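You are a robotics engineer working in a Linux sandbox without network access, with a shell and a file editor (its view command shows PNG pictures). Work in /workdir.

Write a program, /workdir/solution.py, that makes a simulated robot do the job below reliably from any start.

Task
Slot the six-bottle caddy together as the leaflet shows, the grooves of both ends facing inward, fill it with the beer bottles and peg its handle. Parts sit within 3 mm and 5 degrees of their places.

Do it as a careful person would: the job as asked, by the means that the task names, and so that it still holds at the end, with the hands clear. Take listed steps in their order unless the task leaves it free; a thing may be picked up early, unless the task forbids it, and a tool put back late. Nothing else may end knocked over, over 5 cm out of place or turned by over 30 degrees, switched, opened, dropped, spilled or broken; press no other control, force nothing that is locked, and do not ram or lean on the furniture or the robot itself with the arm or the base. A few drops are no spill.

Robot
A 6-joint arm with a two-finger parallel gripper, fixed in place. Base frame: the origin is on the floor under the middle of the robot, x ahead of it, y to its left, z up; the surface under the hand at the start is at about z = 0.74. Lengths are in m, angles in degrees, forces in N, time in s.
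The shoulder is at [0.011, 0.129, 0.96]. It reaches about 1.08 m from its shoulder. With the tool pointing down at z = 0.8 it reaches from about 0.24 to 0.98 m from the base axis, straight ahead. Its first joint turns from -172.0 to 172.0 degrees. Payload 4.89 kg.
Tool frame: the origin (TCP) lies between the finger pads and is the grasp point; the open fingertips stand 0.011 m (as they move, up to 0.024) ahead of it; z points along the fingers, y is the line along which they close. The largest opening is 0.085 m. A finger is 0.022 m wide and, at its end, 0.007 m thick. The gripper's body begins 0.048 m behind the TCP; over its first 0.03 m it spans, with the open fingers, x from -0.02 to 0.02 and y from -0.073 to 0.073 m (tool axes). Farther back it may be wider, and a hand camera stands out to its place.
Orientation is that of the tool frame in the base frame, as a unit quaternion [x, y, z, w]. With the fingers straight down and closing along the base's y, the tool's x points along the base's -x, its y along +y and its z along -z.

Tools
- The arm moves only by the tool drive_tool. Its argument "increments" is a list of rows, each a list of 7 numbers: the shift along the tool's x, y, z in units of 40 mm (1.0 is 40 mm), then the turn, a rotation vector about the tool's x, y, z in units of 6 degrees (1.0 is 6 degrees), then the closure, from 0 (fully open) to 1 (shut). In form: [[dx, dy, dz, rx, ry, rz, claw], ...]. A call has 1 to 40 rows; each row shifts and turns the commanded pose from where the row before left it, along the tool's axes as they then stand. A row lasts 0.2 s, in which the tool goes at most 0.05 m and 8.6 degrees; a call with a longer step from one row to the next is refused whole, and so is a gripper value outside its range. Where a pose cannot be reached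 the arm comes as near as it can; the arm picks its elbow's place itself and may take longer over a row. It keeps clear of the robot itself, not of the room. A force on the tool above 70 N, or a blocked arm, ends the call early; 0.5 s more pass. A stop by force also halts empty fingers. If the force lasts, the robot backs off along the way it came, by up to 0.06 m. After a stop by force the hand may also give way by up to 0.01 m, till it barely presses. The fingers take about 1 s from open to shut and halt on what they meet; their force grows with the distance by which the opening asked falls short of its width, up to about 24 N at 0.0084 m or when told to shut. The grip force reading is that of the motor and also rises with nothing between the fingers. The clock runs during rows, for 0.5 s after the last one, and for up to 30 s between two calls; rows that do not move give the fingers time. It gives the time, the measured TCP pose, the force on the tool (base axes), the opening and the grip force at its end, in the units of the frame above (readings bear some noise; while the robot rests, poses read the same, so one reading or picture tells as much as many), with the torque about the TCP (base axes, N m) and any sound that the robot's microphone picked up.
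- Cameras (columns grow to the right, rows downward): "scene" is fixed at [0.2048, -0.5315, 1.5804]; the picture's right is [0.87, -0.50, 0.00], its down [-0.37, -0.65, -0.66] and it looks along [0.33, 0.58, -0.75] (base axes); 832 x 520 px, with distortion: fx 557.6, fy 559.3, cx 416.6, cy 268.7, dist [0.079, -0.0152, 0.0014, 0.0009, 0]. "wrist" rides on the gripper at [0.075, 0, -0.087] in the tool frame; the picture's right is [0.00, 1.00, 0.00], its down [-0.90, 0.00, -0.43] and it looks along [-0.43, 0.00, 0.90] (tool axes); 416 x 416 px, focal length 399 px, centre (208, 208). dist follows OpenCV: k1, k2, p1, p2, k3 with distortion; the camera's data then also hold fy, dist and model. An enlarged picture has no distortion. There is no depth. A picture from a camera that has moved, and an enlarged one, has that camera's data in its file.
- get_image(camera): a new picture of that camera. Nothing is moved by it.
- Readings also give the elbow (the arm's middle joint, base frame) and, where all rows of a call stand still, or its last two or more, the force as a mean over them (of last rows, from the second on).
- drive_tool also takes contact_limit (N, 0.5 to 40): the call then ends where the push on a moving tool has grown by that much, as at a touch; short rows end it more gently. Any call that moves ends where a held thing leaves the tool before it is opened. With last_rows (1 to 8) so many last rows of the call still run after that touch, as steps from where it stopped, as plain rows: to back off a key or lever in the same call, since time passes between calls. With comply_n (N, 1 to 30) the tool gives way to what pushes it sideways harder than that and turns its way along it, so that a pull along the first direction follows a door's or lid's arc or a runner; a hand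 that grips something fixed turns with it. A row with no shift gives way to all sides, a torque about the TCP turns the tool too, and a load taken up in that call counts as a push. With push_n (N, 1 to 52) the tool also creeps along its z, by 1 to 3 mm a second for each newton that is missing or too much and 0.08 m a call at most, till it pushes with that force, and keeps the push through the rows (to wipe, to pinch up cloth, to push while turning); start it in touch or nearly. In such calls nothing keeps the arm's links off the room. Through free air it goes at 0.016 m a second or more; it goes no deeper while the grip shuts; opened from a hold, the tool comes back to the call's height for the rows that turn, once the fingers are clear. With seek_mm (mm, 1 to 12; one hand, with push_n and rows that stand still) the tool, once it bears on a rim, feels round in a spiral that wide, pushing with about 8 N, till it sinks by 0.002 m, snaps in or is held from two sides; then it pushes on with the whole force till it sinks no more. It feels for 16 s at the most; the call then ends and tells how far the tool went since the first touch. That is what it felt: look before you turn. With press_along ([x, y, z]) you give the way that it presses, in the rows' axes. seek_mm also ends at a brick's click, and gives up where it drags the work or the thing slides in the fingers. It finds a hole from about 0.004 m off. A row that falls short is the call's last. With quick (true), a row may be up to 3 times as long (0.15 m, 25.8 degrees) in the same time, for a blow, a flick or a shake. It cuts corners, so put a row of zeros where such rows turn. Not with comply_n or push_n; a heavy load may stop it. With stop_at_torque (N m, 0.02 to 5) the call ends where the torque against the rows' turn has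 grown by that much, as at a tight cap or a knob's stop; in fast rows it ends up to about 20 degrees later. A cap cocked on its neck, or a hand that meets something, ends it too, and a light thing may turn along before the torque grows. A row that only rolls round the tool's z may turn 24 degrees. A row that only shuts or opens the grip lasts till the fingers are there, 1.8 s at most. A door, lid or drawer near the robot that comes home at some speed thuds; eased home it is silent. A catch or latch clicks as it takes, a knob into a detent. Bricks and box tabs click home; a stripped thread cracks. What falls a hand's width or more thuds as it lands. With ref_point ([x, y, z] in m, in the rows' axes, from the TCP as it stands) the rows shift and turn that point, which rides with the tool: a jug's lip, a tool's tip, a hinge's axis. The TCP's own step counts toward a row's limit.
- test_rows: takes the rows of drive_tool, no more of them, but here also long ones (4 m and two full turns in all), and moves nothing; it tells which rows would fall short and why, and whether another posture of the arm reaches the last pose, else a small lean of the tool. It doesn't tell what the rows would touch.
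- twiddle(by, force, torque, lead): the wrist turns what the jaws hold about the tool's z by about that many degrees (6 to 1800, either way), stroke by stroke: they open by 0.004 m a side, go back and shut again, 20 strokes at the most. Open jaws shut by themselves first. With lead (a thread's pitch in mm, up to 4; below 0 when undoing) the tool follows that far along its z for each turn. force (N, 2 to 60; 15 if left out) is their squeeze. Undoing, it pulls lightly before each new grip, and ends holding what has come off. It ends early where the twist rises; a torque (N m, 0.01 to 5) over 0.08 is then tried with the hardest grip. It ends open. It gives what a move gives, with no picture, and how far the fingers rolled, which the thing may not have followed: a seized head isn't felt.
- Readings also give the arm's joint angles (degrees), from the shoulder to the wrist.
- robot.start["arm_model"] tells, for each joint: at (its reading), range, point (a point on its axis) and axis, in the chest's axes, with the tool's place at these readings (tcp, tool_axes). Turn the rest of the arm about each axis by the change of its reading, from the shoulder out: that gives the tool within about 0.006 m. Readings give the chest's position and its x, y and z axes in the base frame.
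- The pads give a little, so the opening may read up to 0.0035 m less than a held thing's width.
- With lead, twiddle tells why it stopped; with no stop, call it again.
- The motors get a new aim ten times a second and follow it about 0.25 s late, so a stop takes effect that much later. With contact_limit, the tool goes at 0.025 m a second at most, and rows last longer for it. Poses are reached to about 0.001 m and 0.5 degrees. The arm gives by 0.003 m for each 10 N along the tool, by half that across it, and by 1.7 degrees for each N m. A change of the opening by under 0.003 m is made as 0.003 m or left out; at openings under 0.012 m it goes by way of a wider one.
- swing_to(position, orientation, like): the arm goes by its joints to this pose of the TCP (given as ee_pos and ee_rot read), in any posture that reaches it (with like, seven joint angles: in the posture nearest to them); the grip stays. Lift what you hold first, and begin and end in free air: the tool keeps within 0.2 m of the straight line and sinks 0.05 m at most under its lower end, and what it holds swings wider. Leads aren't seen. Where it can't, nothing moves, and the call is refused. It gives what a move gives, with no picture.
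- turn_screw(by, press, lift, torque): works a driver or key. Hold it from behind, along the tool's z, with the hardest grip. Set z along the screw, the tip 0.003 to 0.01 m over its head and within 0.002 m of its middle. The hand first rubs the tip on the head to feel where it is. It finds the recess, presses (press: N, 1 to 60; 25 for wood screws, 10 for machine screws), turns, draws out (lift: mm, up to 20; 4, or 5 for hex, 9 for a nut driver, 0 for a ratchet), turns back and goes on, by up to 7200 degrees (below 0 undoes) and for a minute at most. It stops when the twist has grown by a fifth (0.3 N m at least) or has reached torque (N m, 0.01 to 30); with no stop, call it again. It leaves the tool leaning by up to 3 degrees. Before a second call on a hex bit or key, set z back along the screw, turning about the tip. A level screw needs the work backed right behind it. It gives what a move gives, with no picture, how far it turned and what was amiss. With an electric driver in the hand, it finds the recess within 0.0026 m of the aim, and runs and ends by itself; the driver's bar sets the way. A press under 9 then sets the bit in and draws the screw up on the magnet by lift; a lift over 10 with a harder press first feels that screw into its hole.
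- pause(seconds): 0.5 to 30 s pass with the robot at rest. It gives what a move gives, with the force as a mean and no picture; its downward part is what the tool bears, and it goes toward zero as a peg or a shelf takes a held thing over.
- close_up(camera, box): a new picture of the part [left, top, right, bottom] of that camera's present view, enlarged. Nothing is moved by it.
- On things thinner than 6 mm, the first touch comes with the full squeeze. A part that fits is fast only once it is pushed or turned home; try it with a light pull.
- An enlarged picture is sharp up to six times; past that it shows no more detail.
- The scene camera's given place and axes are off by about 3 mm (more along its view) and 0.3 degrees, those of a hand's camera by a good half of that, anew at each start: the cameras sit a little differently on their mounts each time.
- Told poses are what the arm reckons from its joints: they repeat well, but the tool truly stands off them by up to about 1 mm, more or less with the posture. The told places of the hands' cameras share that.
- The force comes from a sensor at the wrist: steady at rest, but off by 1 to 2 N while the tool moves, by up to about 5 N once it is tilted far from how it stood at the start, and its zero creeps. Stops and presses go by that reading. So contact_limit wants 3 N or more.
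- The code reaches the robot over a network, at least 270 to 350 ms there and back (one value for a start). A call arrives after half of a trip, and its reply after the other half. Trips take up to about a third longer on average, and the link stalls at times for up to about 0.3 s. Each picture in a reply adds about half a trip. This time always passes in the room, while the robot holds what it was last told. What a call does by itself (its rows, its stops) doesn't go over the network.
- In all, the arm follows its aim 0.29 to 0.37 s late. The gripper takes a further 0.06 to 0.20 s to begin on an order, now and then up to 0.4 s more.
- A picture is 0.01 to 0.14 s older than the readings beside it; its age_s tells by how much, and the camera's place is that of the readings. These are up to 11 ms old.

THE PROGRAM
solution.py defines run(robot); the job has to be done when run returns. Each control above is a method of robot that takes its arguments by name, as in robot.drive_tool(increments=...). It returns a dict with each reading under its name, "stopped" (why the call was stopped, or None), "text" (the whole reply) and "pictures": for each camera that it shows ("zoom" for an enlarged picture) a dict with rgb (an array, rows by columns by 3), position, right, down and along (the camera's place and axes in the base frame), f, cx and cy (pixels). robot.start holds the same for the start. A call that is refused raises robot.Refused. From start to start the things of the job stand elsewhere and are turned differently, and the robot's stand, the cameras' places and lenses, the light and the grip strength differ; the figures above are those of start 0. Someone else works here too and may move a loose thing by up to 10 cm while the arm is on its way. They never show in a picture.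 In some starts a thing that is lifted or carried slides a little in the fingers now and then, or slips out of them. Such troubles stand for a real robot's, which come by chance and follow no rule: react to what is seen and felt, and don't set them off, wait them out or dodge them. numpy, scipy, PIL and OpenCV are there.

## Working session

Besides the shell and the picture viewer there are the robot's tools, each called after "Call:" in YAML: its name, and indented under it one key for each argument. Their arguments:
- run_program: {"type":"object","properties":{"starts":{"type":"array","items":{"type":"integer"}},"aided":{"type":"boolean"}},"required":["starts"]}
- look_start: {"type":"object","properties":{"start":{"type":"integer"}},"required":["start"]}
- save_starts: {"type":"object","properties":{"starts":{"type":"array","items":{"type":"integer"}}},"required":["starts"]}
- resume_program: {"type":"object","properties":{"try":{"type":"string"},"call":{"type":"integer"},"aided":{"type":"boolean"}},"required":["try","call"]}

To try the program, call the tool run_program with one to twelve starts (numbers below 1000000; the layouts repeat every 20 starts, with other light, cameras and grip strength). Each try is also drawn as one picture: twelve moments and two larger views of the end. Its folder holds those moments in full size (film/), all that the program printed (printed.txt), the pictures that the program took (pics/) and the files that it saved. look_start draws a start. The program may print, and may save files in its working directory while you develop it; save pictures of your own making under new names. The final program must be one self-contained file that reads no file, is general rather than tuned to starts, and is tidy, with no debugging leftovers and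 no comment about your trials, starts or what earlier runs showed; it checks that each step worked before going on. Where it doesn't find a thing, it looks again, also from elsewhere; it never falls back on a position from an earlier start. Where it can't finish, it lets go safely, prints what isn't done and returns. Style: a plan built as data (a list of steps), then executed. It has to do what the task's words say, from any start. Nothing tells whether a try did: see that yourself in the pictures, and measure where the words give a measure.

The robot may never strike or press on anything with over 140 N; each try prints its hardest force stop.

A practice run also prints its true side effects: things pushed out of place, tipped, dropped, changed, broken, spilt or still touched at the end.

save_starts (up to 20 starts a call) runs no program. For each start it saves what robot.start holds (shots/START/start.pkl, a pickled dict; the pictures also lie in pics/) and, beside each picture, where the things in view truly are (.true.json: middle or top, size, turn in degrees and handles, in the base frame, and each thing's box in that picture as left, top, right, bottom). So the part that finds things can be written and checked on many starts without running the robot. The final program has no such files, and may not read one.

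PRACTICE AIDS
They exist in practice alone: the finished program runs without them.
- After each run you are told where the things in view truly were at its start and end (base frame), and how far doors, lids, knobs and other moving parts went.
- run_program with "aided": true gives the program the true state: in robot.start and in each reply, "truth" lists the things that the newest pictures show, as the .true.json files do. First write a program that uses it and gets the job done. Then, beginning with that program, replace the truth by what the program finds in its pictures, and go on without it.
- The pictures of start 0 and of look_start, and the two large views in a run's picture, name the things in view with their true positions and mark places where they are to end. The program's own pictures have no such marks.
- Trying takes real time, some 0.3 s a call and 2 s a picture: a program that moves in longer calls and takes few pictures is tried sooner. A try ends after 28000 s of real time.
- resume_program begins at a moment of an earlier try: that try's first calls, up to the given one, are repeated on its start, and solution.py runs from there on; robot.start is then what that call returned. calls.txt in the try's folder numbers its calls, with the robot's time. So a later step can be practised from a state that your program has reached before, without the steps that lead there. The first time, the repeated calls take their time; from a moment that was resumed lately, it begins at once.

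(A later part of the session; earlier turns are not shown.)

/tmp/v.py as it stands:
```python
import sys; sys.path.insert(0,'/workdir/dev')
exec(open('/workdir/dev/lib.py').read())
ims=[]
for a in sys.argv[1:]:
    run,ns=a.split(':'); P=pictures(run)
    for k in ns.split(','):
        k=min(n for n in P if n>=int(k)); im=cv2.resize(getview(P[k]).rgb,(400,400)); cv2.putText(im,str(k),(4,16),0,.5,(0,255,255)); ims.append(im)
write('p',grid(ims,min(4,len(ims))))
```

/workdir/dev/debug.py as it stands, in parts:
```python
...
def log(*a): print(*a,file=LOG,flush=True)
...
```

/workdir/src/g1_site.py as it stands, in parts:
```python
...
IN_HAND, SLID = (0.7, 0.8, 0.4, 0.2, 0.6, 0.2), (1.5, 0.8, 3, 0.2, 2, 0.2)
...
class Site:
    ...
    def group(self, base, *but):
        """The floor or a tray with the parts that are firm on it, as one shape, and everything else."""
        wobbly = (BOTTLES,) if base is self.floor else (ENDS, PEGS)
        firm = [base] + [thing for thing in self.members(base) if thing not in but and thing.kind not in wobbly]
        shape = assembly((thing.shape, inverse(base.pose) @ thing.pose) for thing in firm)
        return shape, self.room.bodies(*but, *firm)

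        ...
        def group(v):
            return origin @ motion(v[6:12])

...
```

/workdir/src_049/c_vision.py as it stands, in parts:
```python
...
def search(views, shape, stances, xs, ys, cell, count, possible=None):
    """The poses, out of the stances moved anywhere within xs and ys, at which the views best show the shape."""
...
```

```bash
cd /workdir && cat src/a_geometry.py src/d_arm.py src/e_room.py; cat dev/build.sh; cat dev/debug.py
```

```text
"""Builds the six-bottle caddy, fills it and pegs its handle.

Lengths are in mm and angles in degrees; a pose is a 4 x 4 matrix.
"""
from copy import copy
from dataclasses import dataclass
from functools import lru_cache
from itertools import islice, product

import cv2
import numpy as np
from numpy.linalg import inv as inverse
from scipy.spatial import ConvexHull
from scipy.spatial.transform import Rotation


# ---------------------------------------------------------------- poses

def pose(x=0.0, y=0.0, z=0.0, yaw=0.0):
    return motion([x, y, z, 0, 0, yaw])


def motion(v):
    """The pose of a shift v[:3] and a rotation vector v[3:]."""
    T = np.eye(4)
    T[:3, :3] = cv2.Rodrigues(np.radians(np.array(v[3:6], float)))[0]
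    T[:3, 3] = v[:3]
    return T


def vector(T):
    return np.r_[T[:3, 3], Rotation.from_matrix(T[:3, :3]).as_rotvec(degrees=True)]


def apply(T, points):
    return np.asarray(points, float) @ T[:3, :3].T + T[:3, 3]


def shifted(T, shift):
    moved = T.copy()
    moved[:3, 3] += shift
    return moved


def along(T, x=0.0, y=0.0, z=0.0):
    """T shifted along its own axes."""
    return T @ pose(x, y, z)


def heading(T):
    return np.degrees(np.arctan2(T[1, 0], T[0, 0]))


def levelled(T):
    return pose(*T[:3, 3], heading(T))


def about_frame(frame, v):
    """The motion v, given in that frame, as one in the base frame."""
    return frame @ motion(v) @ inverse(frame)


def unit(v):
    return v / np.linalg.norm(v, axis=-1, keepdims=True)


def first(pair):
    return pair[0]


UP = np.array([0.0, 0.0, 1.0])


# ---------------------------------------------------------------- the arm

DOWN = np.diag([-1.0, 1.0, -1.0, 1.0])
MOUNT = np.array([[0, -0.9027, -0.4303, 75.0], [1, 0, 0, 0], [0, -0.4303, 0.9027, -87.4], [0, 0, 0, 1]])
BASE = np.array([60.0, 0.0, 960.0])
UPPER_ARM, FOREARM, WRIST_SIDE, WRIST_STEP, HAND_LENGTH = 425.0, 392.0, 134.0, 99.8, 242.0
LINK_RADIUS, FULL_OPENING, SENSOR_BACK = 55.0, 85.0, 142.0


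def tool_pose(position, yaw=0.0, lean=0.0):
    """Fingers down, closing along the yawed y, the camera at -x; a lean above zero points them away from it."""
    return pose(*position, yaw) @ DOWN @ motion([0, 0, 0, 0, -lean, 0])


def wrist_axes(position, pointing):
    """The wrist's place from the base, the axis of the shoulder and that of the middle wrist joint."""
    wrist = position - HAND_LENGTH * pointing - BASE
    swing = np.arctan2(wrist[1], wrist[0]) - np.arcsin(min(1.0, WRIST_SIDE / np.hypot(*wrist[:2])))
    across = np.array([-np.sin(swing), np.cos(swing), 0])
    return wrist, across, unit(np.cross(pointing, across))


def roll(T):
    """The last joint's angle."""
    middle = wrist_axes(T[:3, 3], T[:3, 2])[2]
    return np.degrees(np.arctan2(middle @ T[:3, 1], -middle @ T[:3, 0]))


def rolled(position, pointing, angle):
    """The tool pose with the last joint at that angle."""
    T, x = pose(*position), -wrist_axes(position, pointing)[2]
    T[:3, :3] = np.column_stack([x, np.cross(pointing, x), pointing])
    return T @ pose(yaw=angle)


def skeleton(T, spare=0):
    """The corners of the arm from the shoulder to the hand; None where the pose is out of reach, less a spare margin."""
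    wrist, across, middle = wrist_axes(T[:3, 3], T[:3, 2])
    tip, ahead = wrist - WRIST_STEP * middle, np.cross(across, UP)
    span = np.hypot(tip @ ahead, tip[2])
    if not 218 + 2 * spare < span < 812 - spare or tip @ ahead < 78 + 2 * spare or abs(roll(T)) > 171 - spare / 2 \
            or abs(across @ T[:3, 2]) > 0.92 - spare / 300:
        return None
    rise = np.arctan2(tip[2], tip @ ahead) + np.arccos((UPPER_ARM ** 2 + span ** 2 - FOREARM ** 2) / (2 * UPPER_ARM * span))
    elbow, side = UPPER_ARM * (np.cos(rise) * ahead + np.sin(rise) * UP), WRIST_SIDE * across
    return BASE + np.array([side, elbow + side, elbow, tip - side, tip, wrist, wrist + 60 * T[:3, 2]])


def handy(T):
    """Whether a pose stays within reach when it is corrected a little."""
    return skeleton(T, 6) is not None


def robot_bodies(T, opening):
    """The whole robot as it hides things from a camera that stands apart."""
    links, corners = Shape(), skeleton(T)
    if corners is not None:
        ball = unit(np.array([way for way in product((-1, 0, 1), repeat=3) if any(way)]))
        for a, b, radius, cap in zip(corners, corners[1:], (60, 60, 48, 48, 46, 44), (0, 25, 0, 30, 25, 25)):
            hull = ConvexHull(np.concatenate([a + cap * unit(a - b) + radius * ball, b + radius * ball]))
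            links.solids.append(np.unique(hull.equations.round(6), axis=0))
    return [(fingers(round(opening), 2.0), T), (PALM, T), (links, np.eye(4))]


def between(A, B, step=40.0, turn=7.0):
    """Evenly spaced poses after A up to B."""
    change = vector(inverse(A) @ B)
    count = max(1, int(np.ceil(max(np.linalg.norm(change[:3]) / step, np.linalg.norm(change[3:]) / turn))))
    return [A @ motion(change * k / count) for k in range(1, count + 1)]


def arc(A, B):
    """Poses after A up to B that swing round the base and keep the last joint within its range."""
    def state(T):
        out = T[:3, 3] - BASE
        return np.r_[np.hypot(*out[:2]), np.arctan2(out[1], out[0]), out[2], roll(T), T[:3, 2]]

    a, b = state(A), state(B)
    count = int(np.linalg.norm((b - a) / [30, 30 / a[0], 30, 6, 0.1, 0.1, 0.1])) + 1
    states = (a + (b - a) * k / count for k in range(1, count))
    return [rolled(BASE + [s[0] * np.cos(s[1]), s[0] * np.sin(s[1]), s[2]], unit(s[4:]), s[3]) for s in states] + [B]


class Arm:
    """Moves the tool and takes pictures; poses are in the frame in which the hand camera is placed."""

    def __init__(self, robot):
        self.robot, self.reply = robot, {}
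        self.pose, self.offset = np.eye(4), np.zeros(3)
        self.hand_fix, self.scene_fix = np.eye(4), np.eye(4)
        self.asked = FULL_OPENING
        self.scene = robot.start["pictures"]["scene"]
        self.note(robot.start)
        self.hand_view(robot.start["pictures"]["wrist"], 1.0)

    def note(self, reply):
        self.pose = self.pose.copy()
        if list(reply["ee_rot"]) != list(self.reply.get("ee_rot", ())):
            self.pose[:3, :3] = Rotation.from_quat(reply["ee_rot"]).as_matrix()
        self.pose[:3, 3] = np.array(reply["ee_pos"]) * 1000 + self.offset
        self.force = np.array(reply["contact_force"])
        self.torque = reply["wrist_torque"] + np.cross(self.pose[:3, 2] * SENSOR_BACK / 1000, self.force)
        self.width, self.reply = reply["width"] * 1000, reply

    def drive(self, path, **options):
        """Runs the tool through the poses of path, one row each; tells why it stopped early, if it did."""
        claw = float(np.clip(1 - self.asked / FULL_OPENING, 0, 1))
        for k in range(0, len(path), 38):
            poses = [self.pose, *between(self.pose, path[k], 45, 8.2), *path[k + 1:k + 38]]
            rows = [[*map(float, vector(inverse(a) @ b) / [40, 40, 40, 6, 6, 6]), claw] for a, b in zip(poses, poses[1:])]
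            self.note(self.robot.drive_tool(increments=rows, **options))
            if self.reply["stopped"]:
                break
        return self.reply["stopped"]

    def move(self, target, step=10.0, **options):
        return self.drive(between(self.pose, target, step, step / 4), **options)

    def shift(self, offset, step=10.0, **options):
        return self.move(shifted(self.pose, offset), step, **options)

    def pads(self):
        """The level frame between the pads, about whose y a held part can turn."""
        return levelled(along(self.pose, z=14))

    def grip(self, opening):
        self.asked = opening
        self.drive([self.pose])

    def hand_view(self, picture, gain=0.2):
        view = View(picture)
        view.camera, view.tool = view.told @ self.hand_fix, view.told @ inverse(MOUNT)
        view.blockers = [(fingers(round(self.width), 2.0), view.tool)]
        self.offset += gain * (view.tool[:3, 3] - np.array(self.reply["ee_pos"]) * 1000 - self.offset)
        self.pose = view.tool
        return view

    def zoom(self, camera, pixels, size, least):
        """An enlarged picture of the box round the pixels, in a picture of that size."""
        low, high = pixels.min(0), pixels.max(0)
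        sides = np.clip((high - low) * 1.1, least, size).astype(int)
        corner = np.clip((low + high - sides) / 2, 0, size - sides).astype(int)
        return self.robot.close_up(camera=camera, box=[*map(int, corner), *map(int, corner + sides)])["pictures"]["zoom"]

    def look(self, points=None, least=110):
        """A picture from the hand camera, enlarged round the points if there are any."""
        if points is None:
            return self.hand_view(self.robot.get_image(camera="wrist")["pictures"]["wrist"])
        local = apply(inverse(self.pose @ MOUNT @ self.hand_fix), points)
        pixels = np.clip(208 + 399.2 * local[:, :2] / np.maximum(local[:, 2:], 1), 0, 416)
        return self.hand_view(self.zoom("wrist", pixels, np.array([416, 416]), least))

    def look_from_afar(self, points):
        """An enlarged picture of the points from the scene camera."""
        whole = View(self.scene)
        whole.camera = self.scene_fix @ whole.told
        view = View(self.zoom("scene", whole.project(points), whole.size, 80))
        view.camera, view.blockers = self.scene_fix @ view.told, robot_bodies(self.pose, self.width)
        view.subject = points
        return view


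# ---------------------------------------------------------------- routes

CRUISE_Z = 1010.0


@dataclass(eq=False)
class Thing:
    shape: Shape
    pose: np.ndarray
    kind: object = None
    home: tuple = None       # its tray and its place there
    base: object = None      # the tray or the caddy's floor that it now sits on
    seat: np.ndarray = None  # its place on the floor, once it is built in
    misses: tuple = ()       # poses at which the fingers shut on nothing


class Room:
    """What stands where, and ways for the hand through it; a load is a thing with its pose in the tool frame."""

    def __init__(self):
        self.things = [Thing(TABLE, pose(z=TABLE_Z))]

    def add(self, *fields):
        self.things.append(Thing(*fields))
        return self.things[-1]

    def bodies(self, *but):
        return [(thing.shape, thing.pose) for thing in self.things if thing not in but]

    def gap(self, points, *but):
        """How far the points stay from everything; below zero within something."""
        return min((apply(inverse(T), points) @ planes[:, :3].T + planes[:, 3]).max(1).min()
                   for shape, T in self.bodies(*but) for planes in shape.solids)

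    def gaps(self, poses, opening, load=None, but=(), most=40.0):
        """For each tool pose, how far robot and load stay from everything; below zero in touch or out of reach."""
        skin = np.concatenate([PALM.skin, fingers(round(opening)).skin]
                              + ([apply(load[1], load[0].shape.skin)] if load else []))
        bodies = [(shape, inverse(T), apply(T, shape.skin))
                  for shape, T in self.bodies(*but, *(load or ())[:1])]
        lows, highs = (np.array([pick(points, axis=0) for _, _, points in bodies]) for pick in (np.min, np.max))
        result = np.full(len(poses), most)
        for k, T in enumerate(poses):
            corners = skeleton(T)
            if corners is None:
                result[k] = -1000
                continue
            links = spaced(np.stack([corners[2:-1], corners[3:]], 1), 30.0)[0]
            for points, radius in ((apply(T, skin), 0), (links, LINK_RADIUS)):
                reach = most + radius
                for b in np.flatnonzero(np.all((lows < points.max(0) + reach) & (highs > points.min(0) - reach), 1)):
                    near = points[np.all((points > lows[b] - reach) & (points < highs[b] + reach), 1)]
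                    local = apply(bodies[b][1], near).T
                    for planes in bodies[b][0].solids if len(near) else ():
                        result[k] = min(result[k], (planes[:, :3] @ local + planes[:, 3:]).max(0).min() - radius)
        return result

    def route(self, start, goal, opening, load=None):
        """Rows from start to goal, high above the table where the reach allows, and slower close to things."""
        ends = self.gaps([start, goal], opening, load)
        if ends[1] < 0:
            return None
        for stops in self.detours(start, goal, load):
            path = [start]
            for stop in stops + [goal]:
                path += arc(path[-1], stop) if travel(PALM, path[-1], stop) > 0.01 else []
            if any(skeleton(T) is None for T in path[1:]):
                continue
            gaps = self.gaps(path, opening, load)
            aside = np.array([[np.hypot(*(T - end)[:2, 3]) + abs(roll(T) - roll(end)) for end in (start, goal)]
                              for T in path])
            if np.all(gaps >= np.minimum(15, (np.minimum(ends - 1, 1.5) + 0.3 * aside).min(1))):
                steps = np.clip(np.minimum(gaps[:-1], gaps[1:]), 8, 40)
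                return [T for a, b, step in zip(path, path[1:], steps) for T in between(a, b, step, step / 5)] + [goal]
        return None

    def detours(self, start, goal, load):
        """Lists of stops between start and goal, the plainest first."""
        if travel(PALM, start, goal) < 100:
            yield []
        skin = np.concatenate([fingers(0).skin] + ([apply(load[1], load[0].shape.skin)] if load else []))
        hang = max(T[2, 3] - apply(T, skin)[:, 2].min() for T in (start, goal))
        lowest = max(start[2, 3], goal[2, 3])
        heights = [*np.arange(CRUISE_Z + hang, lowest, -30), lowest]
        for height, inward in product(heights, (0, 100, 200)):
            up, down = (raised(T, height) for T in (start, goal))
            yield [up, drawn_in(up, height, inward), drawn_in(down, height, inward), down]


def raised(T, height):
    """T lifted toward that height as far as the arm reaches."""
    for z in np.arange(height, T[2, 3], -10):
        if handy(lifted := shifted(T, UP * (z - T[2, 3]))):
            return lifted
    return T


def drawn_in(T, height, least):
    """T at that height, drawn toward the base by least or as much more as the arm needs."""
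    inward = unit((BASE - T[:3, 3]) * [1, 1, 0])
    for way in range(least, 400, 10):
        moved = rolled(T[:3, 3] + inward * way + UP * (height - T[2, 3]), T[:3, 2], roll(T))
        if handy(moved):
            return moved
    return T


#!/bin/bash
# usage: build.sh [last step] [run folder, step to resume]
cd /workdir; cat src/[a-h]*.py dev/debug.py $EXTRA > solution.py
echo "LAST=${1:-99}" >> solution.py
if [ -n "$2" ]; then echo "RESUME=('$2',$3)" >> solution.py; grep -E "^(STEP $3 |END)" runs/$2/log.txt | head -1; else echo "RESUME=None" >> solution.py; fi
python3 -m py_compile solution.py
# ---- development wrapper
import pickle,sys,os,time,traceback,io
np.set_printoptions(precision=2,suppress=True,linewidth=200)
LOG=open('log.txt','w'); ORDER=open('order.txt','w'); FITS=open('fits.pkl','wb'); TRUTH=open('truth.pkl','wb')
def log(*a): print(*a,file=LOG,flush=True)
class Proxy:
    def __init__(s,r,n=0): s.r=r; s.n=n; s.start=r.start
    def __getattr__(s,k):
        f=getattr(s.r,k)
        if k=='Refused': return f
        def g(**kw):
            s.n+=1; out=f(**kw)
            for p in (out.get('pictures') or {}).values(): p['n']=s.n; ORDER.write(f'{s.n}\n'); ORDER.flush()
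            if out.get('pictures') and out.get('truth'): pickle.dump((s.n,JOB[0].arm.pose if JOB else None,out['truth']),TRUTH); TRUTH.flush()
            if k=='drive_tool':
                rows=np.array(kw['increments']); o={a:b for a,b in kw.items() if a!='increments'}
                snd={a:b for a,b in out.items() if a not in KNOWN}
                log(f"   d{s.n} t{out['time']:.0f} r{len(rows)}",np.round(np.array(out['ee_pos'])*1000,1),'F',np.array(out['contact_force']),'M',np.array(out['wrist_torque'])+np.cross(Rotation.from_quat(out['ee_rot']).as_matrix()[:,2]*.142,out['contact_force']),'w%.1f'%(out['width']*1000),o or '',(out['stopped'] or '')[:60],snd or '',EXTRA(out))
            return out
        return g
KNOWN={'stopped','text','time','ee_pos','ee_rot','contact_force','wrist_torque','width','grip_force','joint angles','elbow','chest position','chest axes','pictures','truth','mean force',"joints allow a turn about the tool's z of"}
EXTRA=lambda out:''
_print=print
_vinit=View.__init__
def vinit(s,p): _vinit(s,p); s.n=p.get('n',0)
View.__init__=vinit
_adjust=adjust
def adjust(sightings,bl,sigmas,reaches):
    t=time.time(); f=_adjust(sightings,bl,sigmas,reaches)
    recs=[]
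    for v,sh,pl in sightings:
        a=visible_edges(v,sh,pl(f.values),[*bl,*[(s,at(f.values)) for w,s,at in sightings if w.rgb is v.rgb and at is not pl]]); recs.append((v.n,a[1].astype('f4')))
    inner=any(f.name in ('new_hold','scour') for f in traceback.extract_stack(limit=7))
    if not inner: pickle.dump(recs,FITS); FITS.flush()
    if len(reaches) and not QUIET and not inner and sys._getframe(2).f_code.co_name not in ('<genexpr>',) and sys._getframe(3).f_code.co_name not in ('<genexpr>','spot','slid'): log('  fit',sorted({v.n for v,*_ in sightings}),*[f.values[i:i+6] for i in range(6*(len(f.values)>12 or len(sightings)==2),len(f.values),6)],'sup',(f.agreed/(f.shown+3)),f.shown.astype(int),'%.1fs'%(time.time()-t))
    return f
QUIET=False
def trace(cls,name,after):
    f=getattr(cls,name)
    def g(s,*a,**k):
        r=f(s,*a,**k); after(s,r,*a,**k); return r
    setattr(cls,name,g)
trace(Fitting,'feel',lambda s,r,level,*a:log('  feel',[int(i) for i in r],'level %.1f left %.1f'%(level,s.left()),'miss',s.miss().ravel(),'felt',vector(s.felt)))
trace(Fitting,'align',lambda s,r,left,*a:log('  align',s.arm.robot.n,s.miss(left).ravel()))
trace(Fitting,'advance',lambda s,r,left,*a,**k:log('  advance %.1f -> %.1f'%(left,s.left())))
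trace(Job,'choose',lambda s,r,parts,grips,*a:log('  choose',r[0].pose[:3,3],'grip',[i for i,g in enumerate(grips) if g is r[1]],'roll',round(roll(r[0].pose@r[1]))))
NAMED={k:v for k,v in list(globals().items()) if isinstance(v,(Shape,Kind))}
def save(job,i,extra=None):
    nm={id(v):k for k,v in NAMED.items()}
    class P(pickle.Pickler):
        def persistent_id(s,o):
            if id(o) in nm: return nm[id(o)]
            if isinstance(o,Proxy): return 'robot'
            if isinstance(o,type) and o.__name__ in ('Job','Arm','Room','Thing','Shape','View','Fitting'): return o.__name__
    P(open(f'state{i}.pkl' if extra is None else f'{i}.pkl','wb')).dump((job,job.arm.robot.n if extra is None else extra))
View.__getstate__=lambda s:{k:v for k,v in s.__dict__.items() if k not in ('tone','layers')}
def _setstate(s,d): s.__dict__.update(d); s.tone=cv2.GaussianBlur(np.sqrt(s.rgb.astype(np.float32)+8),(0,0),0.7); s.layers=[s.tone]
View.__setstate__=_setstate
_match=Site.match
def match(s,*a):
    save(s,f'match{a[2].n}',a); return _match(s,*a)
Site.match=match
JOB=[]
def restore(path,robot):
    class U(pickle.Unpickler):
        def persistent_load(s,k): return robot if k=='robot' else globals()[k]
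    job,robot.n=U(open(path,'rb')).load(); job.__dict__.setdefault('least_support',0.6); return job
_recover=Job.recover
def recover(s,e):
    if e:
        r=s.arm.robot; log('TROUBLE',r.n,repr(e)); print(STEP[0],r.n,e); save(s,f'trouble{r.n}',STEP[0])
        r.get_image(camera='wrist'); r.get_image(camera='scene')
    _recover(s,e)
Job.recover=recover
trace(Site,'new_hold',lambda s,r,n,f,b:r and log('  SLID' if travel(s.load[0].shape,s.gripped,s.load[1])>2.5 else '  rehold',n.n,'show'*b,vector(inverse(pose(z=14))@s.gripped@inverse(s.load[1])@pose(z=14))[[0,2,4]]))
STEP=[0]
def run(robot):
    robot=Proxy(robot); first=0
    pending=[]
    if RESUME and RESUME[1]>30:
        job=restore(f'/workdir/runs/{RESUME[0]}/trouble{RESUME[1]}.pkl',robot); first,robot.n=robot.n,RESUME[1]
        pending=[Missing('resumed',[t for t in job.room.things if t.kind and t.base is None][0])]
    elif RESUME: job=restore(f'/workdir/runs/{RESUME[0]}/state{RESUME[1]}.pkl',robot); first=RESUME[1]
    else: job=Job(robot)
    t0=time.time(); JOB.append(job)
    try:
        for i,(name,action,*args) in list(enumerate(PLAN))[first:LAST]:
            STEP[0]=i; save(job,i); log(f'STEP {i} {name} call {robot.n} real {time.time()-t0:.0f} cpu {time.process_time():.0f}')
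            def act(*a):
                if pending: raise pending.pop()
                return action(*a)
            e=carry_out(job,act,args)
            if e: log('GAVE UP',repr(e)); print('gave up',i,e); break
        else: save(job,i+1); print('done')
        log(f'END call {robot.n} real {time.time()-t0:.0f} cpu {time.process_time():.0f}')
        job.recover(None); job.withdraw(); robot.get_image(camera='scene')
    except Exception as e:
        log('FAILED',traceback.format_exc()); print('step',STEP,repr(e))
```

```bash
cd /workdir && cat dev/lib.py | head -60; cat dev/show.py; OMP_NUM_THREADS=1 python3 /tmp/v.py 051_start151:715,721,722,724,725,732,733,788
```

```text
import glob,pickle,sys,time,json
exec(''.join(open(f).read() for f in sorted(glob.glob('/workdir/src/[a-h]*.py'))))
np.set_printoptions(precision=2,suppress=True,linewidth=170)
def toolpose(r):
    T=np.eye(4); T[:3,:3]=Rotation.from_quat(r['ee_rot']).as_matrix(); T[:3,3]=np.array(r['ee_pos'])*1000; return T
def draw(view,bodies,k=2,blockers=()):
    im=cv2.resize(view.rgb,None,fx=k,fy=k,interpolation=cv2.INTER_CUBIC)
    for shape,T in bodies:
        px=visible_edges(view,shape,T,list(blockers))[1]
        for p in px: cv2.circle(im,(int((p[0]*k-.5)*16),int((p[1]*k-.5)*16)),12,(0,255,0),-1,cv2.LINE_AA,4)
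    return im
def write(n,im): cv2.imwrite('/workdir/view/'+n+'.png',np.ascontiguousarray(im[...,::-1]))
def grid(ims,c):
    ims=list(ims)
    while len(ims)%c: ims.append(np.zeros_like(ims[0]))
    return np.vstack([np.hstack(ims[i:i+c]) for i in range(0,len(ims),c)])
def _setstate(s,d): s.__dict__.update(d); s.tone=cv2.GaussianBlur(np.sqrt(s.rgb.astype(np.float32)+8),(0,0),0.7); s.layers=[s.tone]
View.__setstate__=_setstate
def load(path):
    class U(pickle.Unpickler):
        def persistent_load(s,k): return None if k=='robot' else globals()[k]
    return U(open(path,'rb')).load()
def pictures(run):
    R=glob.glob(f'/workdir/runs/{run}*')[0]
    order=[int(l) for l in open(R+'/order.txt')]
    return dict(zip(order[::-1],sorted(glob.glob(R+'/pics/*.png'),key=lambda f:int(f.split('/')[-1].split('_')[0]))[::-1]))
def getview(path,fix=None):
    d=json.load(open(path[:-4]+'.json')); d['rgb']=cv2.imread(path)[...,::-1].copy(); v=View(d)
    if fix is not None: v.camera=v.told@fix
    return v
# usage: show.py run n [n ...]: pictures with the last fit that used them
import sys,pickle,glob,cv2,numpy as np
run=glob.glob(f'/workdir/runs/{sys.argv[1]}*')[0]; want=[int(a) for a in sys.argv[2:]]
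f=open(run+'/fits.pkl','rb'); last={}
while True:
    try: recs=pickle.load(f)
    except Exception: break
    for n in {n for n,_ in recs}: last[n]=[p for m,p in recs if m==n]
order=[int(l) for l in open(run+'/order.txt')]; files=dict(zip(order[::-1],sorted(glob.glob(run+'/pics/*.png'),key=lambda f:int(f.split('/')[-1].split('_')[0]))[::-1]))
ims=[]; k=1.5 if len(want)<=4 else 1
for n in want:
    im=cv2.imread(files[n]); im=cv2.resize(im,None,fx=k,fy=k,interpolation=cv2.INTER_CUBIC)
    for P,c in zip(last.get(n,[]),[(0,255,0),(255,255,0),(255,0,255)]*9):
        for p in P: cv2.circle(im,(int((p[0]*k-.5)*16),int((p[1]*k-.5)*16)),12,c,-1,cv2.LINE_AA,4)
    cv2.putText(im,str(n),(4,16),0,.5,(0,255,255)); s=416*k/im.shape[0] if im.shape[0]==im.shape[1] else 416*k*1.3/im.shape[1]; im=cv2.resize(im,None,fx=s,fy=s,interpolation=cv2.INTER_AREA); cv=np.zeros((int(416*k)+1,int(416*k*1.3)+2,3),np.uint8); cv[:im.shape[0],:im.shape[1]]=im; ims.append(cv)
c=2 if len(want)<=4 else 3
c=min(c,len(ims))
while len(ims)%c: ims.append(np.zeros_like(ims[0]))
cv2.imwrite('/workdir/view/p.png',np.vstack([np.hstack(ims[i:i+c]) for i in range(0,len(ims),c)]))
```

View /workdir/view/p.png

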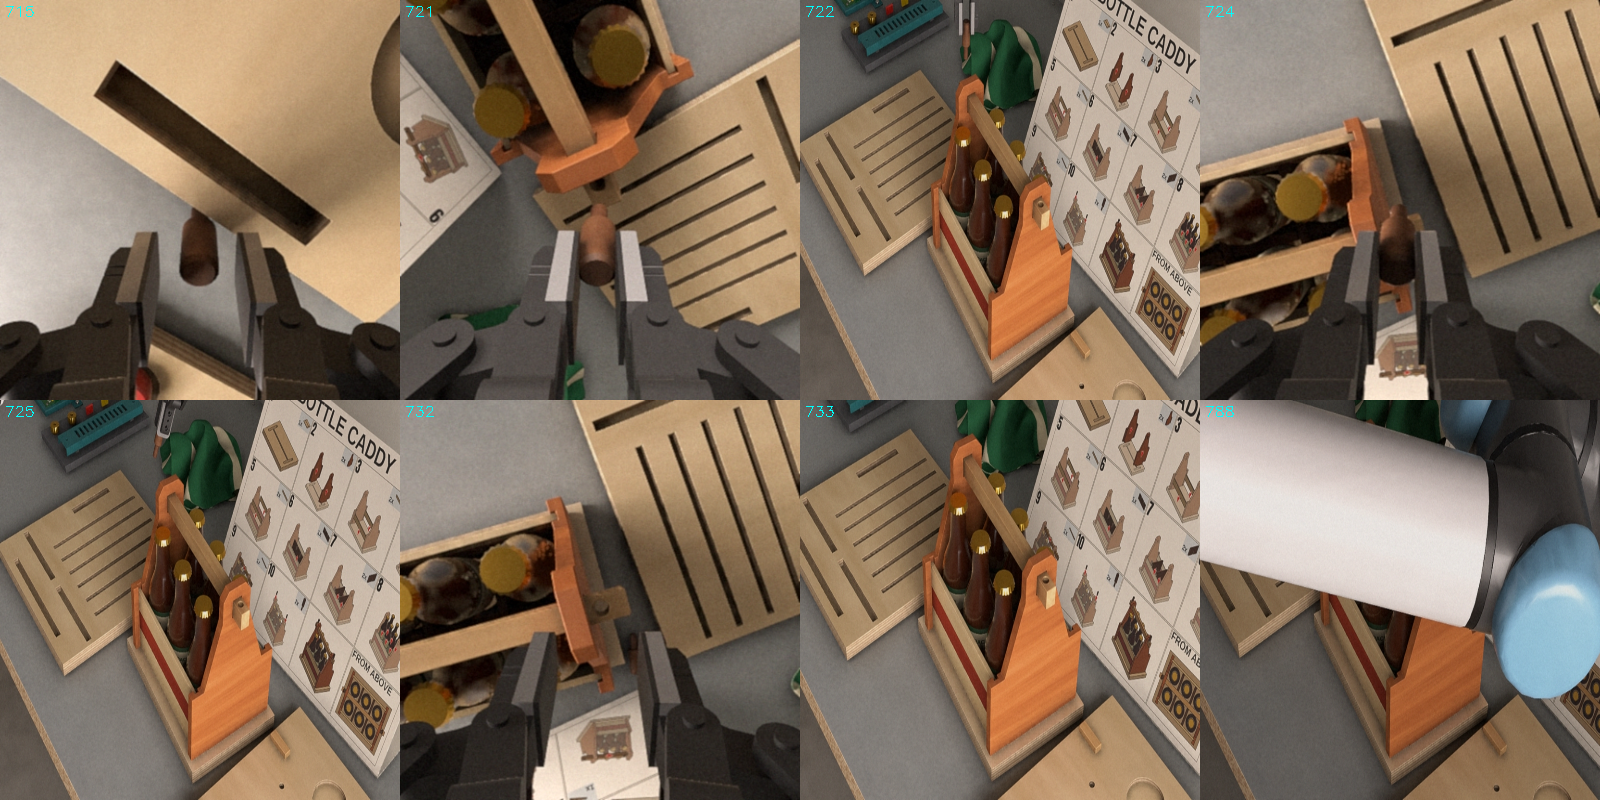

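```bash
cd /workdir && cat > /tmp/st.py <<'E'
import glob,re,collections,numpy as np
S=collections.defaultdict(list); A=collections.defaultdict(list); SL=[]
for f in sorted(glob.glob('/workdir/runs/05*/log.txt')):
    L=open(f).read().replace('\n ','\n ').split('\n'); step=None; last=None; adv=None
    for i,l in enumerate(L):
        if l.startswith('STEP'): step=(int(l.split()[1]),' '.join(l.split()[2:-6]))
        if l.startswith('  fit'): last=l
        if l.startswith('  advance 0.0'): adv=float(l.split()[-1])
        if l.startswith('  SLID'): SL.append((f.split('/')[-2][-3:],step,l.strip()))
        if l.startswith('  placed'):
            m=re.search(r'sup \[(.*?)\] \[(.*?)\]',last)
            if not m: continue
            s=np.array(m.group(1).split(),float); n=np.array(m.group(2).split(),float)
            ag=s*(n+3); sup=ag[-2:].sum()/(n[-2:].sum()+3)
            S[step[1]].append((round(sup,2),s[-2],s[-1],int(n[-2]),int(n[-1]),f.split('/')[-2][-3:],step[0])); A[step[1]].append(adv)
for k,v in S.items():
    v.sort(); print(k,len(v),[tuple(map(lambda x:x if isinstance(x,(str,int)) else float(x),x)) for x in v[:5]],'median',v[len(v)//2][0]); print('   adv',sorted(A[k])[:5],sorted(A[k])[-3:])
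for s in SL: print(s)
E
python3 /tmp/st.py; grep -c thud runs/05*/log.txt
```

```text
end 36 [(0.79, 0.88, 0.72, 121, 195, '143', 1), (0.8, 0.84, 0.75, 121, 174, '132', 1), (0.8, 0.87, 0.75, 121, 200, '143', 1), (0.85, 0.59, 0.94, 119, 330, '139', 1), (0.86, 0.84, 0.86, 117, 218, '134', 2)] median 0.9
   adv [-1.3, -1.1, -0.4, -0.3, -0.2] [1.0, 2.4, 2.4]
maple slat 71 [(0.8, 0.78, 0.8, 168, 75, '134', 8), (0.85, 0.81, 0.93, 164, 43, '134', 8), (0.87, 0.98, 0.7, 160, 110, '150', 8), (0.88, 0.85, 0.93, 164, 41, '151', 7), (0.88, 0.85, 0.94, 164, 46, '134', 7)] median 0.98
   adv [-1.5, -1.3, -1.1, -1.0, -0.7] [0.7, 0.8, 0.9]
red slat 36 [(0.8, 0.83, 0.74, 154, 118, '148', 5), (0.85, 0.72, 0.98, 156, 126, '145', 5), (0.91, 0.89, 0.93, 158, 37, '140', 5), (0.92, 0.92, 0.0, 156, 0, '143', 5), (0.93, 0.98, 0.72, 158, 51, '132', 5)] median 0.98
   adv [-2.3, -1.2, -1.0, -1.0, -0.8] [0.7, 0.8, 1.0]
long divider 17 [(0.7, 0.75, 0.19, 247, 24, '134', 9), (0.83, 0.83, 0.0, 242, 0, '134', 9), (0.84, 0.84, 0.79, 246, 75, '150', 9), (0.87, 0.86, 0.87, 248, 81, '146', 9), (0.88, 0.88, 0.0, 251, 0, '136', 9)] median 0.91
   adv [-1.8, -0.9, -0.7, -0.5, -0.5] [0.3, 0.7, 1.4]
short divider 34 [(0.68, 0.65, 0.69, 65, 27, '134', 10), (0.77, 0.73, 0.78, 79, 58, '134', 11), (0.81, 0.93, 0.5, 118, 54, '134', 11), (0.82, 0.96, 0.49, 118, 54, '146', 11), (0.83, 0.85, 0.71, 120, 41, '139', 11)] median 0.92
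   adv [-0.9, -0.7, -0.7, -0.6, -0.6] [1.5, 1.6, 2.8]
bottle 102 [(0.53, 0.57, 0.44, 144, 77, '151', 15), (0.55, 0.64, 0.33, 151, 70, '150', 15), (0.57, 0.63, 0.35, 144, 47, '134', 17), (0.61, 0.59, 0.62, 155, 45, '134', 15), (0.61, 0.61, 0.5, 153, 11, '134', 17)] median 0.73
   adv [-0.9, -0.1, -0.0, 0.1, 0.3] [2.2, 2.5, 6.3]
peg 24 [(0.53, 0.51, 0.5, 24, 35, '151', 20), (0.69, 0.81, 0.48, 50, 36, '146', 20), (0.72, 0.92, 0.38, 50, 34, '139', 20), (0.77, 0.94, 0.46, 50, 34, '139', 20), (0.81, 0.92, 0.59, 48, 34, '150', 21)] median 0.9
   adv [-8.1, -3.6, -2.5, -2.2, -2.1] [0.9, 0.9, 1.7]
('132', (5, 'red slat'), 'SLID 152 show [-3.4   0.65 -0.64]')
('132', (7, 'maple slat'), 'SLID 236 show [-3.36  1.03 -0.83]')
('134', (2, 'end'), 'SLID 80  [-0.11 12.71  0.34]')
('134', (5, 'red slat'), 'SLID 318 show [-2.27  2.62  4.37]')
('134', (7, 'maple slat'), 'SLID 368 show [-1.2   8.   -0.05]')
('134', (8, 'maple slat'), 'SLID 439 show [ 0.14  8.26 -0.41]')
('134', (10, 'short divider'), 'SLID 512 show [-0.01  0.69 -1.96]')
('134', (12, 'bottle'), 'SLID 577 show [ 0.12 15.4   1.02]')
('134', (18, 'handle, first end'), 'SLID 772 show [-1.64  2.35  1.36]')
('136', (20, 'peg'), 'SLID 1374 show [  0.03 -14.22   0.12]')
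('139', (3, 'maple slat'), 'SLID 95  [ 1.52 -0.05  4.82]')
('139', (3, 'maple slat'), 'SLID 162 show [-2.53  1.88 -1.06]')
('139', (5, 'red slat'), 'SLID 214 show [-1.08  2.36  3.36]')
('139', (11, 'short divider'), 'SLID 417 show [ 0.53  2.89 -3.85]')
('139', (12, 'bottle'), 'SLID 450  [-2.16  4.02  0.6 ]')
('139', (13, 'bottle'), 'SLID 480 show [ 0.09 15.21  0.57]')
('139', (16, 'bottle'), 'SLID 578 show [-1.28 15.1  -0.39]')
('140', (5, 'red slat'), 'SLID 178 show [ 0.12 -2.28  0.78]')
('140', (16, 'bottle'), 'SLID 525 show [-1.39  2.25  0.37]')
('143', (1, 'end'), 'SLID 42 show [-0.59  2.87  0.34]')
('143', (5, 'red slat'), 'SLID 154 show [-0.2   2.92  0.05]')
('134', (1, 'end'), 'SLID 42 show [ 0.06  8.08 -0.15]')
('134', (2, 'end'), 'SLID 69 show [-0.19  4.7  -0.01]')
('134', (4, 'maple slat'), 'SLID 119 show [-0.49  1.5  -0.88]')
('134', (10, 'short divider'), 'SLID 285 show [0.65 3.43 5.99]')
('134', (18, 'handle, first end'), 'SLID 549 show [-1.36  1.6   0.29]')
('139', (5, 'red slat'), 'SLID 149 show [-0.67  0.93  1.64]')
('143', (18, 'handle, first end'), 'SLID 629 show [0.36 1.36 0.6 ]')
('144', (2, 'end'), 'SLID 73 show [-5.45 16.09  0.55]')
('144', (10, 'short divider'), 'SLID 316 show [-0.71  2.06 -4.4 ]')
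('144', (12, 'bottle'), 'SLID 389 show [-1.99  3.62  0.54]')
('146', (3, 'maple slat'), 'SLID 98 show [-1.23  1.88  3.97]')
('146', (7, 'maple slat'), 'SLID 219  [-1.16  1.39  3.91]')
('146', (17, 'bottle'), 'SLID 547 show [-1.14  3.22  0.24]')
('146', (20, 'peg'), 'SLID 803 show [-0.54 -0.73 11.13]')
('147', (5, 'red slat'), 'SLID 217 show [-1.66  2.01 -0.64]')
('149', (1, 'end'), 'SLID 43 show [-1.57  2.78  0.85]')
('149', (2, 'end'), 'SLID 82 show [-6.9  15.08  6.36]')
('149', (5, 'red slat'), 'SLID 187 show [-0.53  0.51  1.6 ]')
('149', (11, 'short divider'), 'SLID 395  [-0.36  1.55  2.61]')
('149', (11, 'short divider'), 'SLID 469  [-0.    0.9   2.64]')
('149', (13, 'bottle'), 'SLID 563 show [-1.48  2.79  0.4 ]')
('149', (15, 'bottle'), 'SLID 632 show [ 0.26  6.84 -0.48]')
('151', (1, 'end'), 'SLID 40 show [-0.01  9.23 -0.06]')
('151', (2, 'end'), 'SLID 64 show [ 3.84  6.8  -1.44]')
('151', (10, 'short divider'), 'SLID 297 show [-3.4   9.18 -0.13]')
('151', (11, 'short divider'), 'SLID 372 show [-0.87  5.46  6.22]')
('151', (17, 'bottle'), 'SLID 569  [ 4.87  1.46 -1.98]')
('151', (18, 'handle, first end'), 'SLID 621  [-1.97 -0.78 -2.86]')
('151', (20, 'peg'), 'SLID 721 show [ -9.88  13.64 -20.02]')
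runs/050_start132/log.txt:0
runs/050_start134/log.txt:1
runs/050_start136/log.txt:0
runs/050_start139/log.txt:0
runs/050_start140/log.txt:2
runs/050_start143/log.txt:0
runs/051_start134/log.txt:0
runs/051_start136/log.txt:0
runs/051_start139/log.txt:0
runs/051_start143/log.txt:0
runs/051_start144/log.txt:0
runs/051_start145/log.txt:0
runs/051_start146/log.txt:0
runs/051_start147/log.txt:2
runs/051_start148/log.txt:0
runs/051_start149/log.txt:0
runs/051_start150/log.txt:0
runs/051_start151/log.txt:2
```

```bash
cd /workdir && cat > /tmp/st2.py <<'E'
import glob,re,collections,numpy as np
def sup(l):
    m=re.search(r'sup \[(.*?)\] \[(.*?)\]',l)
    if not m: return None
    s=np.array(m.group(1).split(),float); n=np.array(m.group(2).split(),float); return s[-2:].tolist(),n[-2:].astype(int).tolist()
for f in sorted(glob.glob('/workdir/runs/05*/log.txt')):
    L=open(f).read().split('\n'); step=None
    for i,l in enumerate(L):
        if l.startswith('STEP'): step=(int(l.split()[1]),' '.join(l.split()[2:-6]))
        if l.startswith('  SLID'):
            a=[x for x in L[i-3:i] if x.startswith('  fit')]; b=[x for x in L[i:i+4] if x.startswith('  fit')]
            if a and b and sup(b[0]) and (sup(b[0])[0][1]<0.75 or step[1]=='peg'): print(f.split('/')[-2][-12:],step,l.strip(),sup(a[-1]),sup(b[0]))
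E
python3 /tmp/st2.py; sed -n '/^STEP 20/,/^STEP 21/p' runs/051_start146/log.txt | grep -v "   d" | cut -c1-200 | sed -n 1,60p
```

```text
050_start134 (8, 'maple slat') SLID 439 show [ 0.14  8.26 -0.41] ([0.7, 0.27], [101, 103]) ([0.96, 0.64], [106, 109])
050_start134 (10, 'short divider') SLID 512 show [-0.01  0.69 -1.96] ([0.89, 0.5], [85, 116]) ([0.89, 0.73], [88, 116])
050_start136 (20, 'peg') SLID 1374 show [  0.03 -14.22   0.12] ([0.65, 0.16], [40, 34]) ([0.9, 0.76], [36, 30])
050_start143 (1, 'end') SLID 42 show [-0.59  2.87  0.34] ([0.96, 0.64], [81, 138]) ([0.94, 0.7], [87, 142])
050_start143 (5, 'red slat') SLID 154 show [-0.2   2.92  0.05] ([0.96, 0.2], [71, 55]) ([0.96, 0.71], [75, 57])
051_start134 (10, 'short divider') SLID 285 show [0.65 3.43 5.99] ([0.6, 0.34], [155, 123]) ([0.95, 0.6], [149, 121])
051_start146 (17, 'bottle') SLID 547 show [-1.14  3.22  0.24] ([0.82, 0.62], [164, 93]) ([0.88, 0.68], [173, 95])
051_start146 (20, 'peg') SLID 803 show [-0.54 -0.73 11.13] ([0.7, 0.76], [38, 30]) ([0.92, 0.84], [37, 28])
051_start151 (17, 'bottle') SLID 569  [ 4.87  1.46 -1.98] ([0.84, 0.45], [164, 92]) ([0.87, 0.67], [149, 88])
051_start151 (20, 'peg') SLID 721 show [ -9.88  13.64 -20.02] ([0.9, 0.24], [39, 31]) ([0.84, 0.56], [33, 31])
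STEP 20 peg call 661 real 1357 cpu 115
  choose [621.45 -81.2  787.79] grip [0] roll 8
  fit [664, 665] [ 0.38  1.57  0.16  0.01 -0.01  0.02] sup [0.97 0.75] [ 89 298] 0.1s
  fit [664, 665] [ 0.18  1.56  0.28  0.01 -0.02  0.01] sup [0.97 0.62] [ 89 298] 0.1s
  fit [666] [-4.26  1.65 -0.01  0.    0.    0.  ] sup [0.24] [54] 0.0s
TROUBLE 666 Missing('the peg is not where it was')
  fit [671, 672] sup [0.72 0.74] [160 225] 0.1s
  fit [671, 672] sup [0.73 0.74] [160 225] 0.1s
  fit [671, 672] sup [0.73 0.74] [160 225] 0.1s
  fit [671, 672] sup [0.44 0.55] [123 217] 0.1s
  confirm [674, 676] [617.51 -77.45 782.88  -7.66  -3.53   1.88] [0.21 0.31] 0.09
  confirm [690, 692] [ 589.44 -285.66  804.1     0.      0.     -8.  ] [0.42 0.31] 0.04
  confirm [694, 696] [ 737.22 -471.04  784.08    0.      0.     -8.  ] [0.76 0.65] 0.43
  confirm [700, 702] [ 473.62 -312.63  783.85    0.      0.      7.  ] [0.92 0.92] 0.85
  choose [ 473.62 -312.63  783.85] grip [0] roll 1
  fit [704] [ 0.68 -0.01 -0.03  0.    0.    0.  ] sup [0.93] [54] 0.0s
  fit [706] [ 0.08 -0.17 -0.14  0.    0.    0.  ] sup [0.94] [62] 0.0s
  fit [711, 712] [ 0.19 -0.46  0.09  0.04  0.01  0.02] [ 0.1   0.09  0.   -0.04  0.04  0.06] [ 0.04  0.02  0.    0.01  0.04 -0.01] [-0.19 -0.12  0.02 -0.05 -0.1  -0.  ] sup [0.79 0.89 0.92 0.97 0.   0
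  rehold 711 show [-0.18  0.27  1.28]
  fit [711, 712] [ 0.05 -0.01  0.06  0.03  0.01  0.  ] [ 0.1   0.02  0.   -0.02 -0.04  0.03] [ 0.03  0.01  0.    0.01  0.01 -0.  ] [-0.    0.01 -0.   -0.03 -0.01 -0.  ] sup [0.79 0.88 0.91 0.97 0.   0
  fit [714, 715] [-0.48 -0.12  0.15  0.03 -0.    0.01] [ 0.08  0.06  0.01 -0.03  0.03  0.08] [ 0.04  0.02  0.    0.01  0.06 -0.  ] [ 1.76  0.51 -0.02  0.    0.    0.12] [ 0.1   0.29 -0.01  0.01 -0.02 
  align 718 [-0.28 -0.16 -1.08]
  feel [0] level 15.5 left 11.6 miss [ 0.28  0.02 11.62] felt [0. 0. 0. 0. 0. 0.]
  fit [722, 723] [-0.06  0.2   0.15  0.03 -0.02 -0.01] [ 0.05  0.07  0.01 -0.04  0.01  0.04] [0.04 0.02 0.   0.01 0.05 0.  ] [ 0.04  0.07  0.03  0.   -0.01  0.01] [-0.11  0.25  0.03  0.02 -0.12  0.  ]
  align 731 [0.21 0.01 0.04]
  feel [0] level 15.5 left 11.5 miss [ 0.62  0.42 11.54] felt [0.33 0.14 0.   0.   0.   0.11]
  fit [735, 736] [-0.   -0.19  0.18  0.03 -0.01  0.  ] [ 0.05  0.06  0.01 -0.03  0.02  0.04] [ 0.05  0.02  0.    0.01  0.07 -0.  ] [ 0.21  0.12 -0.01  0.   -0.   -0.08] [-0.38  0.31  0.07  0.03 -0.08 
  align 738 [-0.19 -0.26  0.19]
  feel [0] level 15.5 left 11.2 miss [ 0.55 -0.18 11.24] felt [ 0.07 -0.39  0.    0.    0.    0.27]
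  fit [742, 743] [ 0.22  0.09  0.17  0.02 -0.02  0.02] [ 0.05  0.06  0.01 -0.04  0.02  0.04] [ 0.04  0.02  0.    0.01  0.06 -0.  ] [-0.19  0.12  0.02 -0.   -0.    0.04] [-0.26  0.37  0.1   0.04 -0.06 
  align 753 [-0.15  0.31  0.29]
  feel [0] level 15.5 left 11.4 miss [ 0.26  0.06 11.39] felt [-0.5   0.47 -0.    0.    0.    0.02]
  fit [757, 758] [-0.2   0.02  0.19  0.03 -0.02 -0.02] [ 0.05  0.07  0.01 -0.04  0.02  0.04] [ 0.04  0.02  0.    0.01  0.07 -0.  ] [ 0.05 -0.04 -0.01  0.   -0.    0.  ] [-0.3   0.35  0.09  0.   -0.03 
  align 762 [-0.22 -0.17 -0.03]
  feel [0] level 15.5 left 11.1 miss [ 0.32  0.11 11.07] felt [-0.76 -0.46 -0.    0.    0.    0.27]
  fit [766, 767] [ 0.15  0.3   0.21  0.03 -0.01 -0.01] [ 0.03  0.08  0.01 -0.04  0.01  0.03] [0.04 0.01 0.   0.01 0.05 0.  ] [ 0.06  0.04  0.01 -0.   -0.   -0.05] [-0.38  0.45  0.08  0.01  0.02 -0.  ]
  align 768 [0.14 0.02 0.11]
  feel [0] level 15.5 left 10.9 miss [ 0.88  0.04 10.92] felt [ 0.05  0.37 -0.    0.    0.    0.08]
  fit [772, 773] [-0.04 -0.17  0.16  0.03 -0.02 -0.01] [ 0.05  0.06  0.01 -0.04  0.02  0.05] [ 0.04  0.01  0.    0.01  0.06 -0.  ] [ 0.   -0.07  0.01  0.   -0.01  0.01] [-0.42  0.39  0.13  0.   -0.05 
  align 776 [-0.21  0.03 -0.02]
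  feel [0] level 15.5 left 10.9 miss [ 0.38  0.12 10.89] felt [ 1.19 -0.74  0.    0.    0.   -0.29]
  fit [780, 781] [-0.05  0.03  0.19  0.03 -0.02  0.01] [ 0.07  0.07  0.01 -0.04  0.04  0.06] [ 0.04  0.02  0.    0.01  0.05 -0.01] [-0.2   0.    0.01  0.   -0.   -0.04] [-0.39 -0.43  0.11 -0.01  0.03 
  align 785 [ 0.16 -0.18 -0.13]
  feel [0] level 15.5 left 11.0 miss [ 0.65 -0.1  10.97] felt [-0.64 -0.37  0.    0.    0.   -0.09]
  fit [789, 790] [ 0.03 -0.1   0.14  0.02 -0.02  0.02] [ 0.07  0.08  0.01 -0.03  0.04  0.07] [ 0.04  0.03  0.    0.01  0.06 -0.01] [-0.    0.16  0.01  0.   -0.   -0.04] [-0.44 -0.2   0.15 -0.01  0.01 
  align 795 [-0.32  0.2  -0.  ]
  feel [0] level 15.5 left 10.5 miss [ 0.39  0.32 10.5 ] felt [-0.91  0.3  -0.    0.    0.   -0.03]
TROUBLE 798 Trouble('the peg does not go in')
  fit [803, 804] [-0.74 -0.53 -0.12  0.05 -0.03 -0.16] [-0.02 -0.19 -0.01  0.05 -0.28 -0.02] [0.07 0.01 0.   0.01 0.2  0.02] [-0.66  0.2   0.2   0.01  0.03 -0.  ] sup [0.66 0.88 0.76 0.94 0.   0.96 0.
  fit [803, 804] [-0.69 -0.57 -0.16  0.05 -0.03 -0.12] [-0.03 -0.2  -0.01  0.04 -0.27  0.  ] [0.07 0.02 0.   0.01 0.21 0.02] [-0.67  0.25  0.21  0.01  0.03 -0.  ] sup [0.68 0.88 0.78 0.94 0.   0.96 0.
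  SLID 803 show [-0.54 -0.73 11.13]
  fit [803, 804] [-0.15 -0.08 -0.17  0.04 -0.02  0.  ] [ 0.   -0.09 -0.    0.01 -0.04 -0.03] [0.06 0.02 0.   0.01 0.08 0.02] [-0.   -0.02 -0.02  0.01 -0.05  0.  ] sup [0.66 0.88 0.77 0.95 0.   0.96 0.
  fit [803, 804] [-0.08 -0.12 -0.18  0.04 -0.02  0.02] [-0.01 -0.1  -0.    0.01 -0.02 -0.02] [0.06 0.03 0.   0.01 0.08 0.01] [ 0.01 -0.02 -0.01  0.01 -0.04  0.  ] sup [0.67 0.87 0.79 0.95 0.   0.96 0.
  fit [806, 807] [ 0.75  0.49  0.23  0.03 -0.01  0.08] [ 0.    0.04  0.01 -0.03  0.04  0.04] [0.03 0.02 0.   0.01 0.05 0.01] [0.19 0.26 0.02 0.   0.   0.04] [ 0.02  0.13 -0.12  0.02  0.06 -0.  ] sup [
  align 812 [-0.08  0.21  0.3 ]
  feel [] level 15.5 left 5.7 miss [0.71 0.46 5.7 ] felt [0. 0. 0. 0. 0. 0.]
  advance 0.0 -> -3.6
  fit [818, 819] [-0.29  0.27  0.09  0.02 -0.    0.04] [ 0.05  0.09  0.01 -0.05  0.05  0.03] [ 0.02 -0.01  0.    0.02  0.06  0.  ] [-1.24  0.35 -0.   -0.   -0.    0.  ] sup [0.8  0.88 0.92 0.94 0.   0
  placed [-0.89  0.69 -0.01 -0.   -0.    0.  ] floor [610.97 131.98 758.62   0.02   0.02  87.41]
STEP 21 peg call 819 real 1673 cpu 151
```

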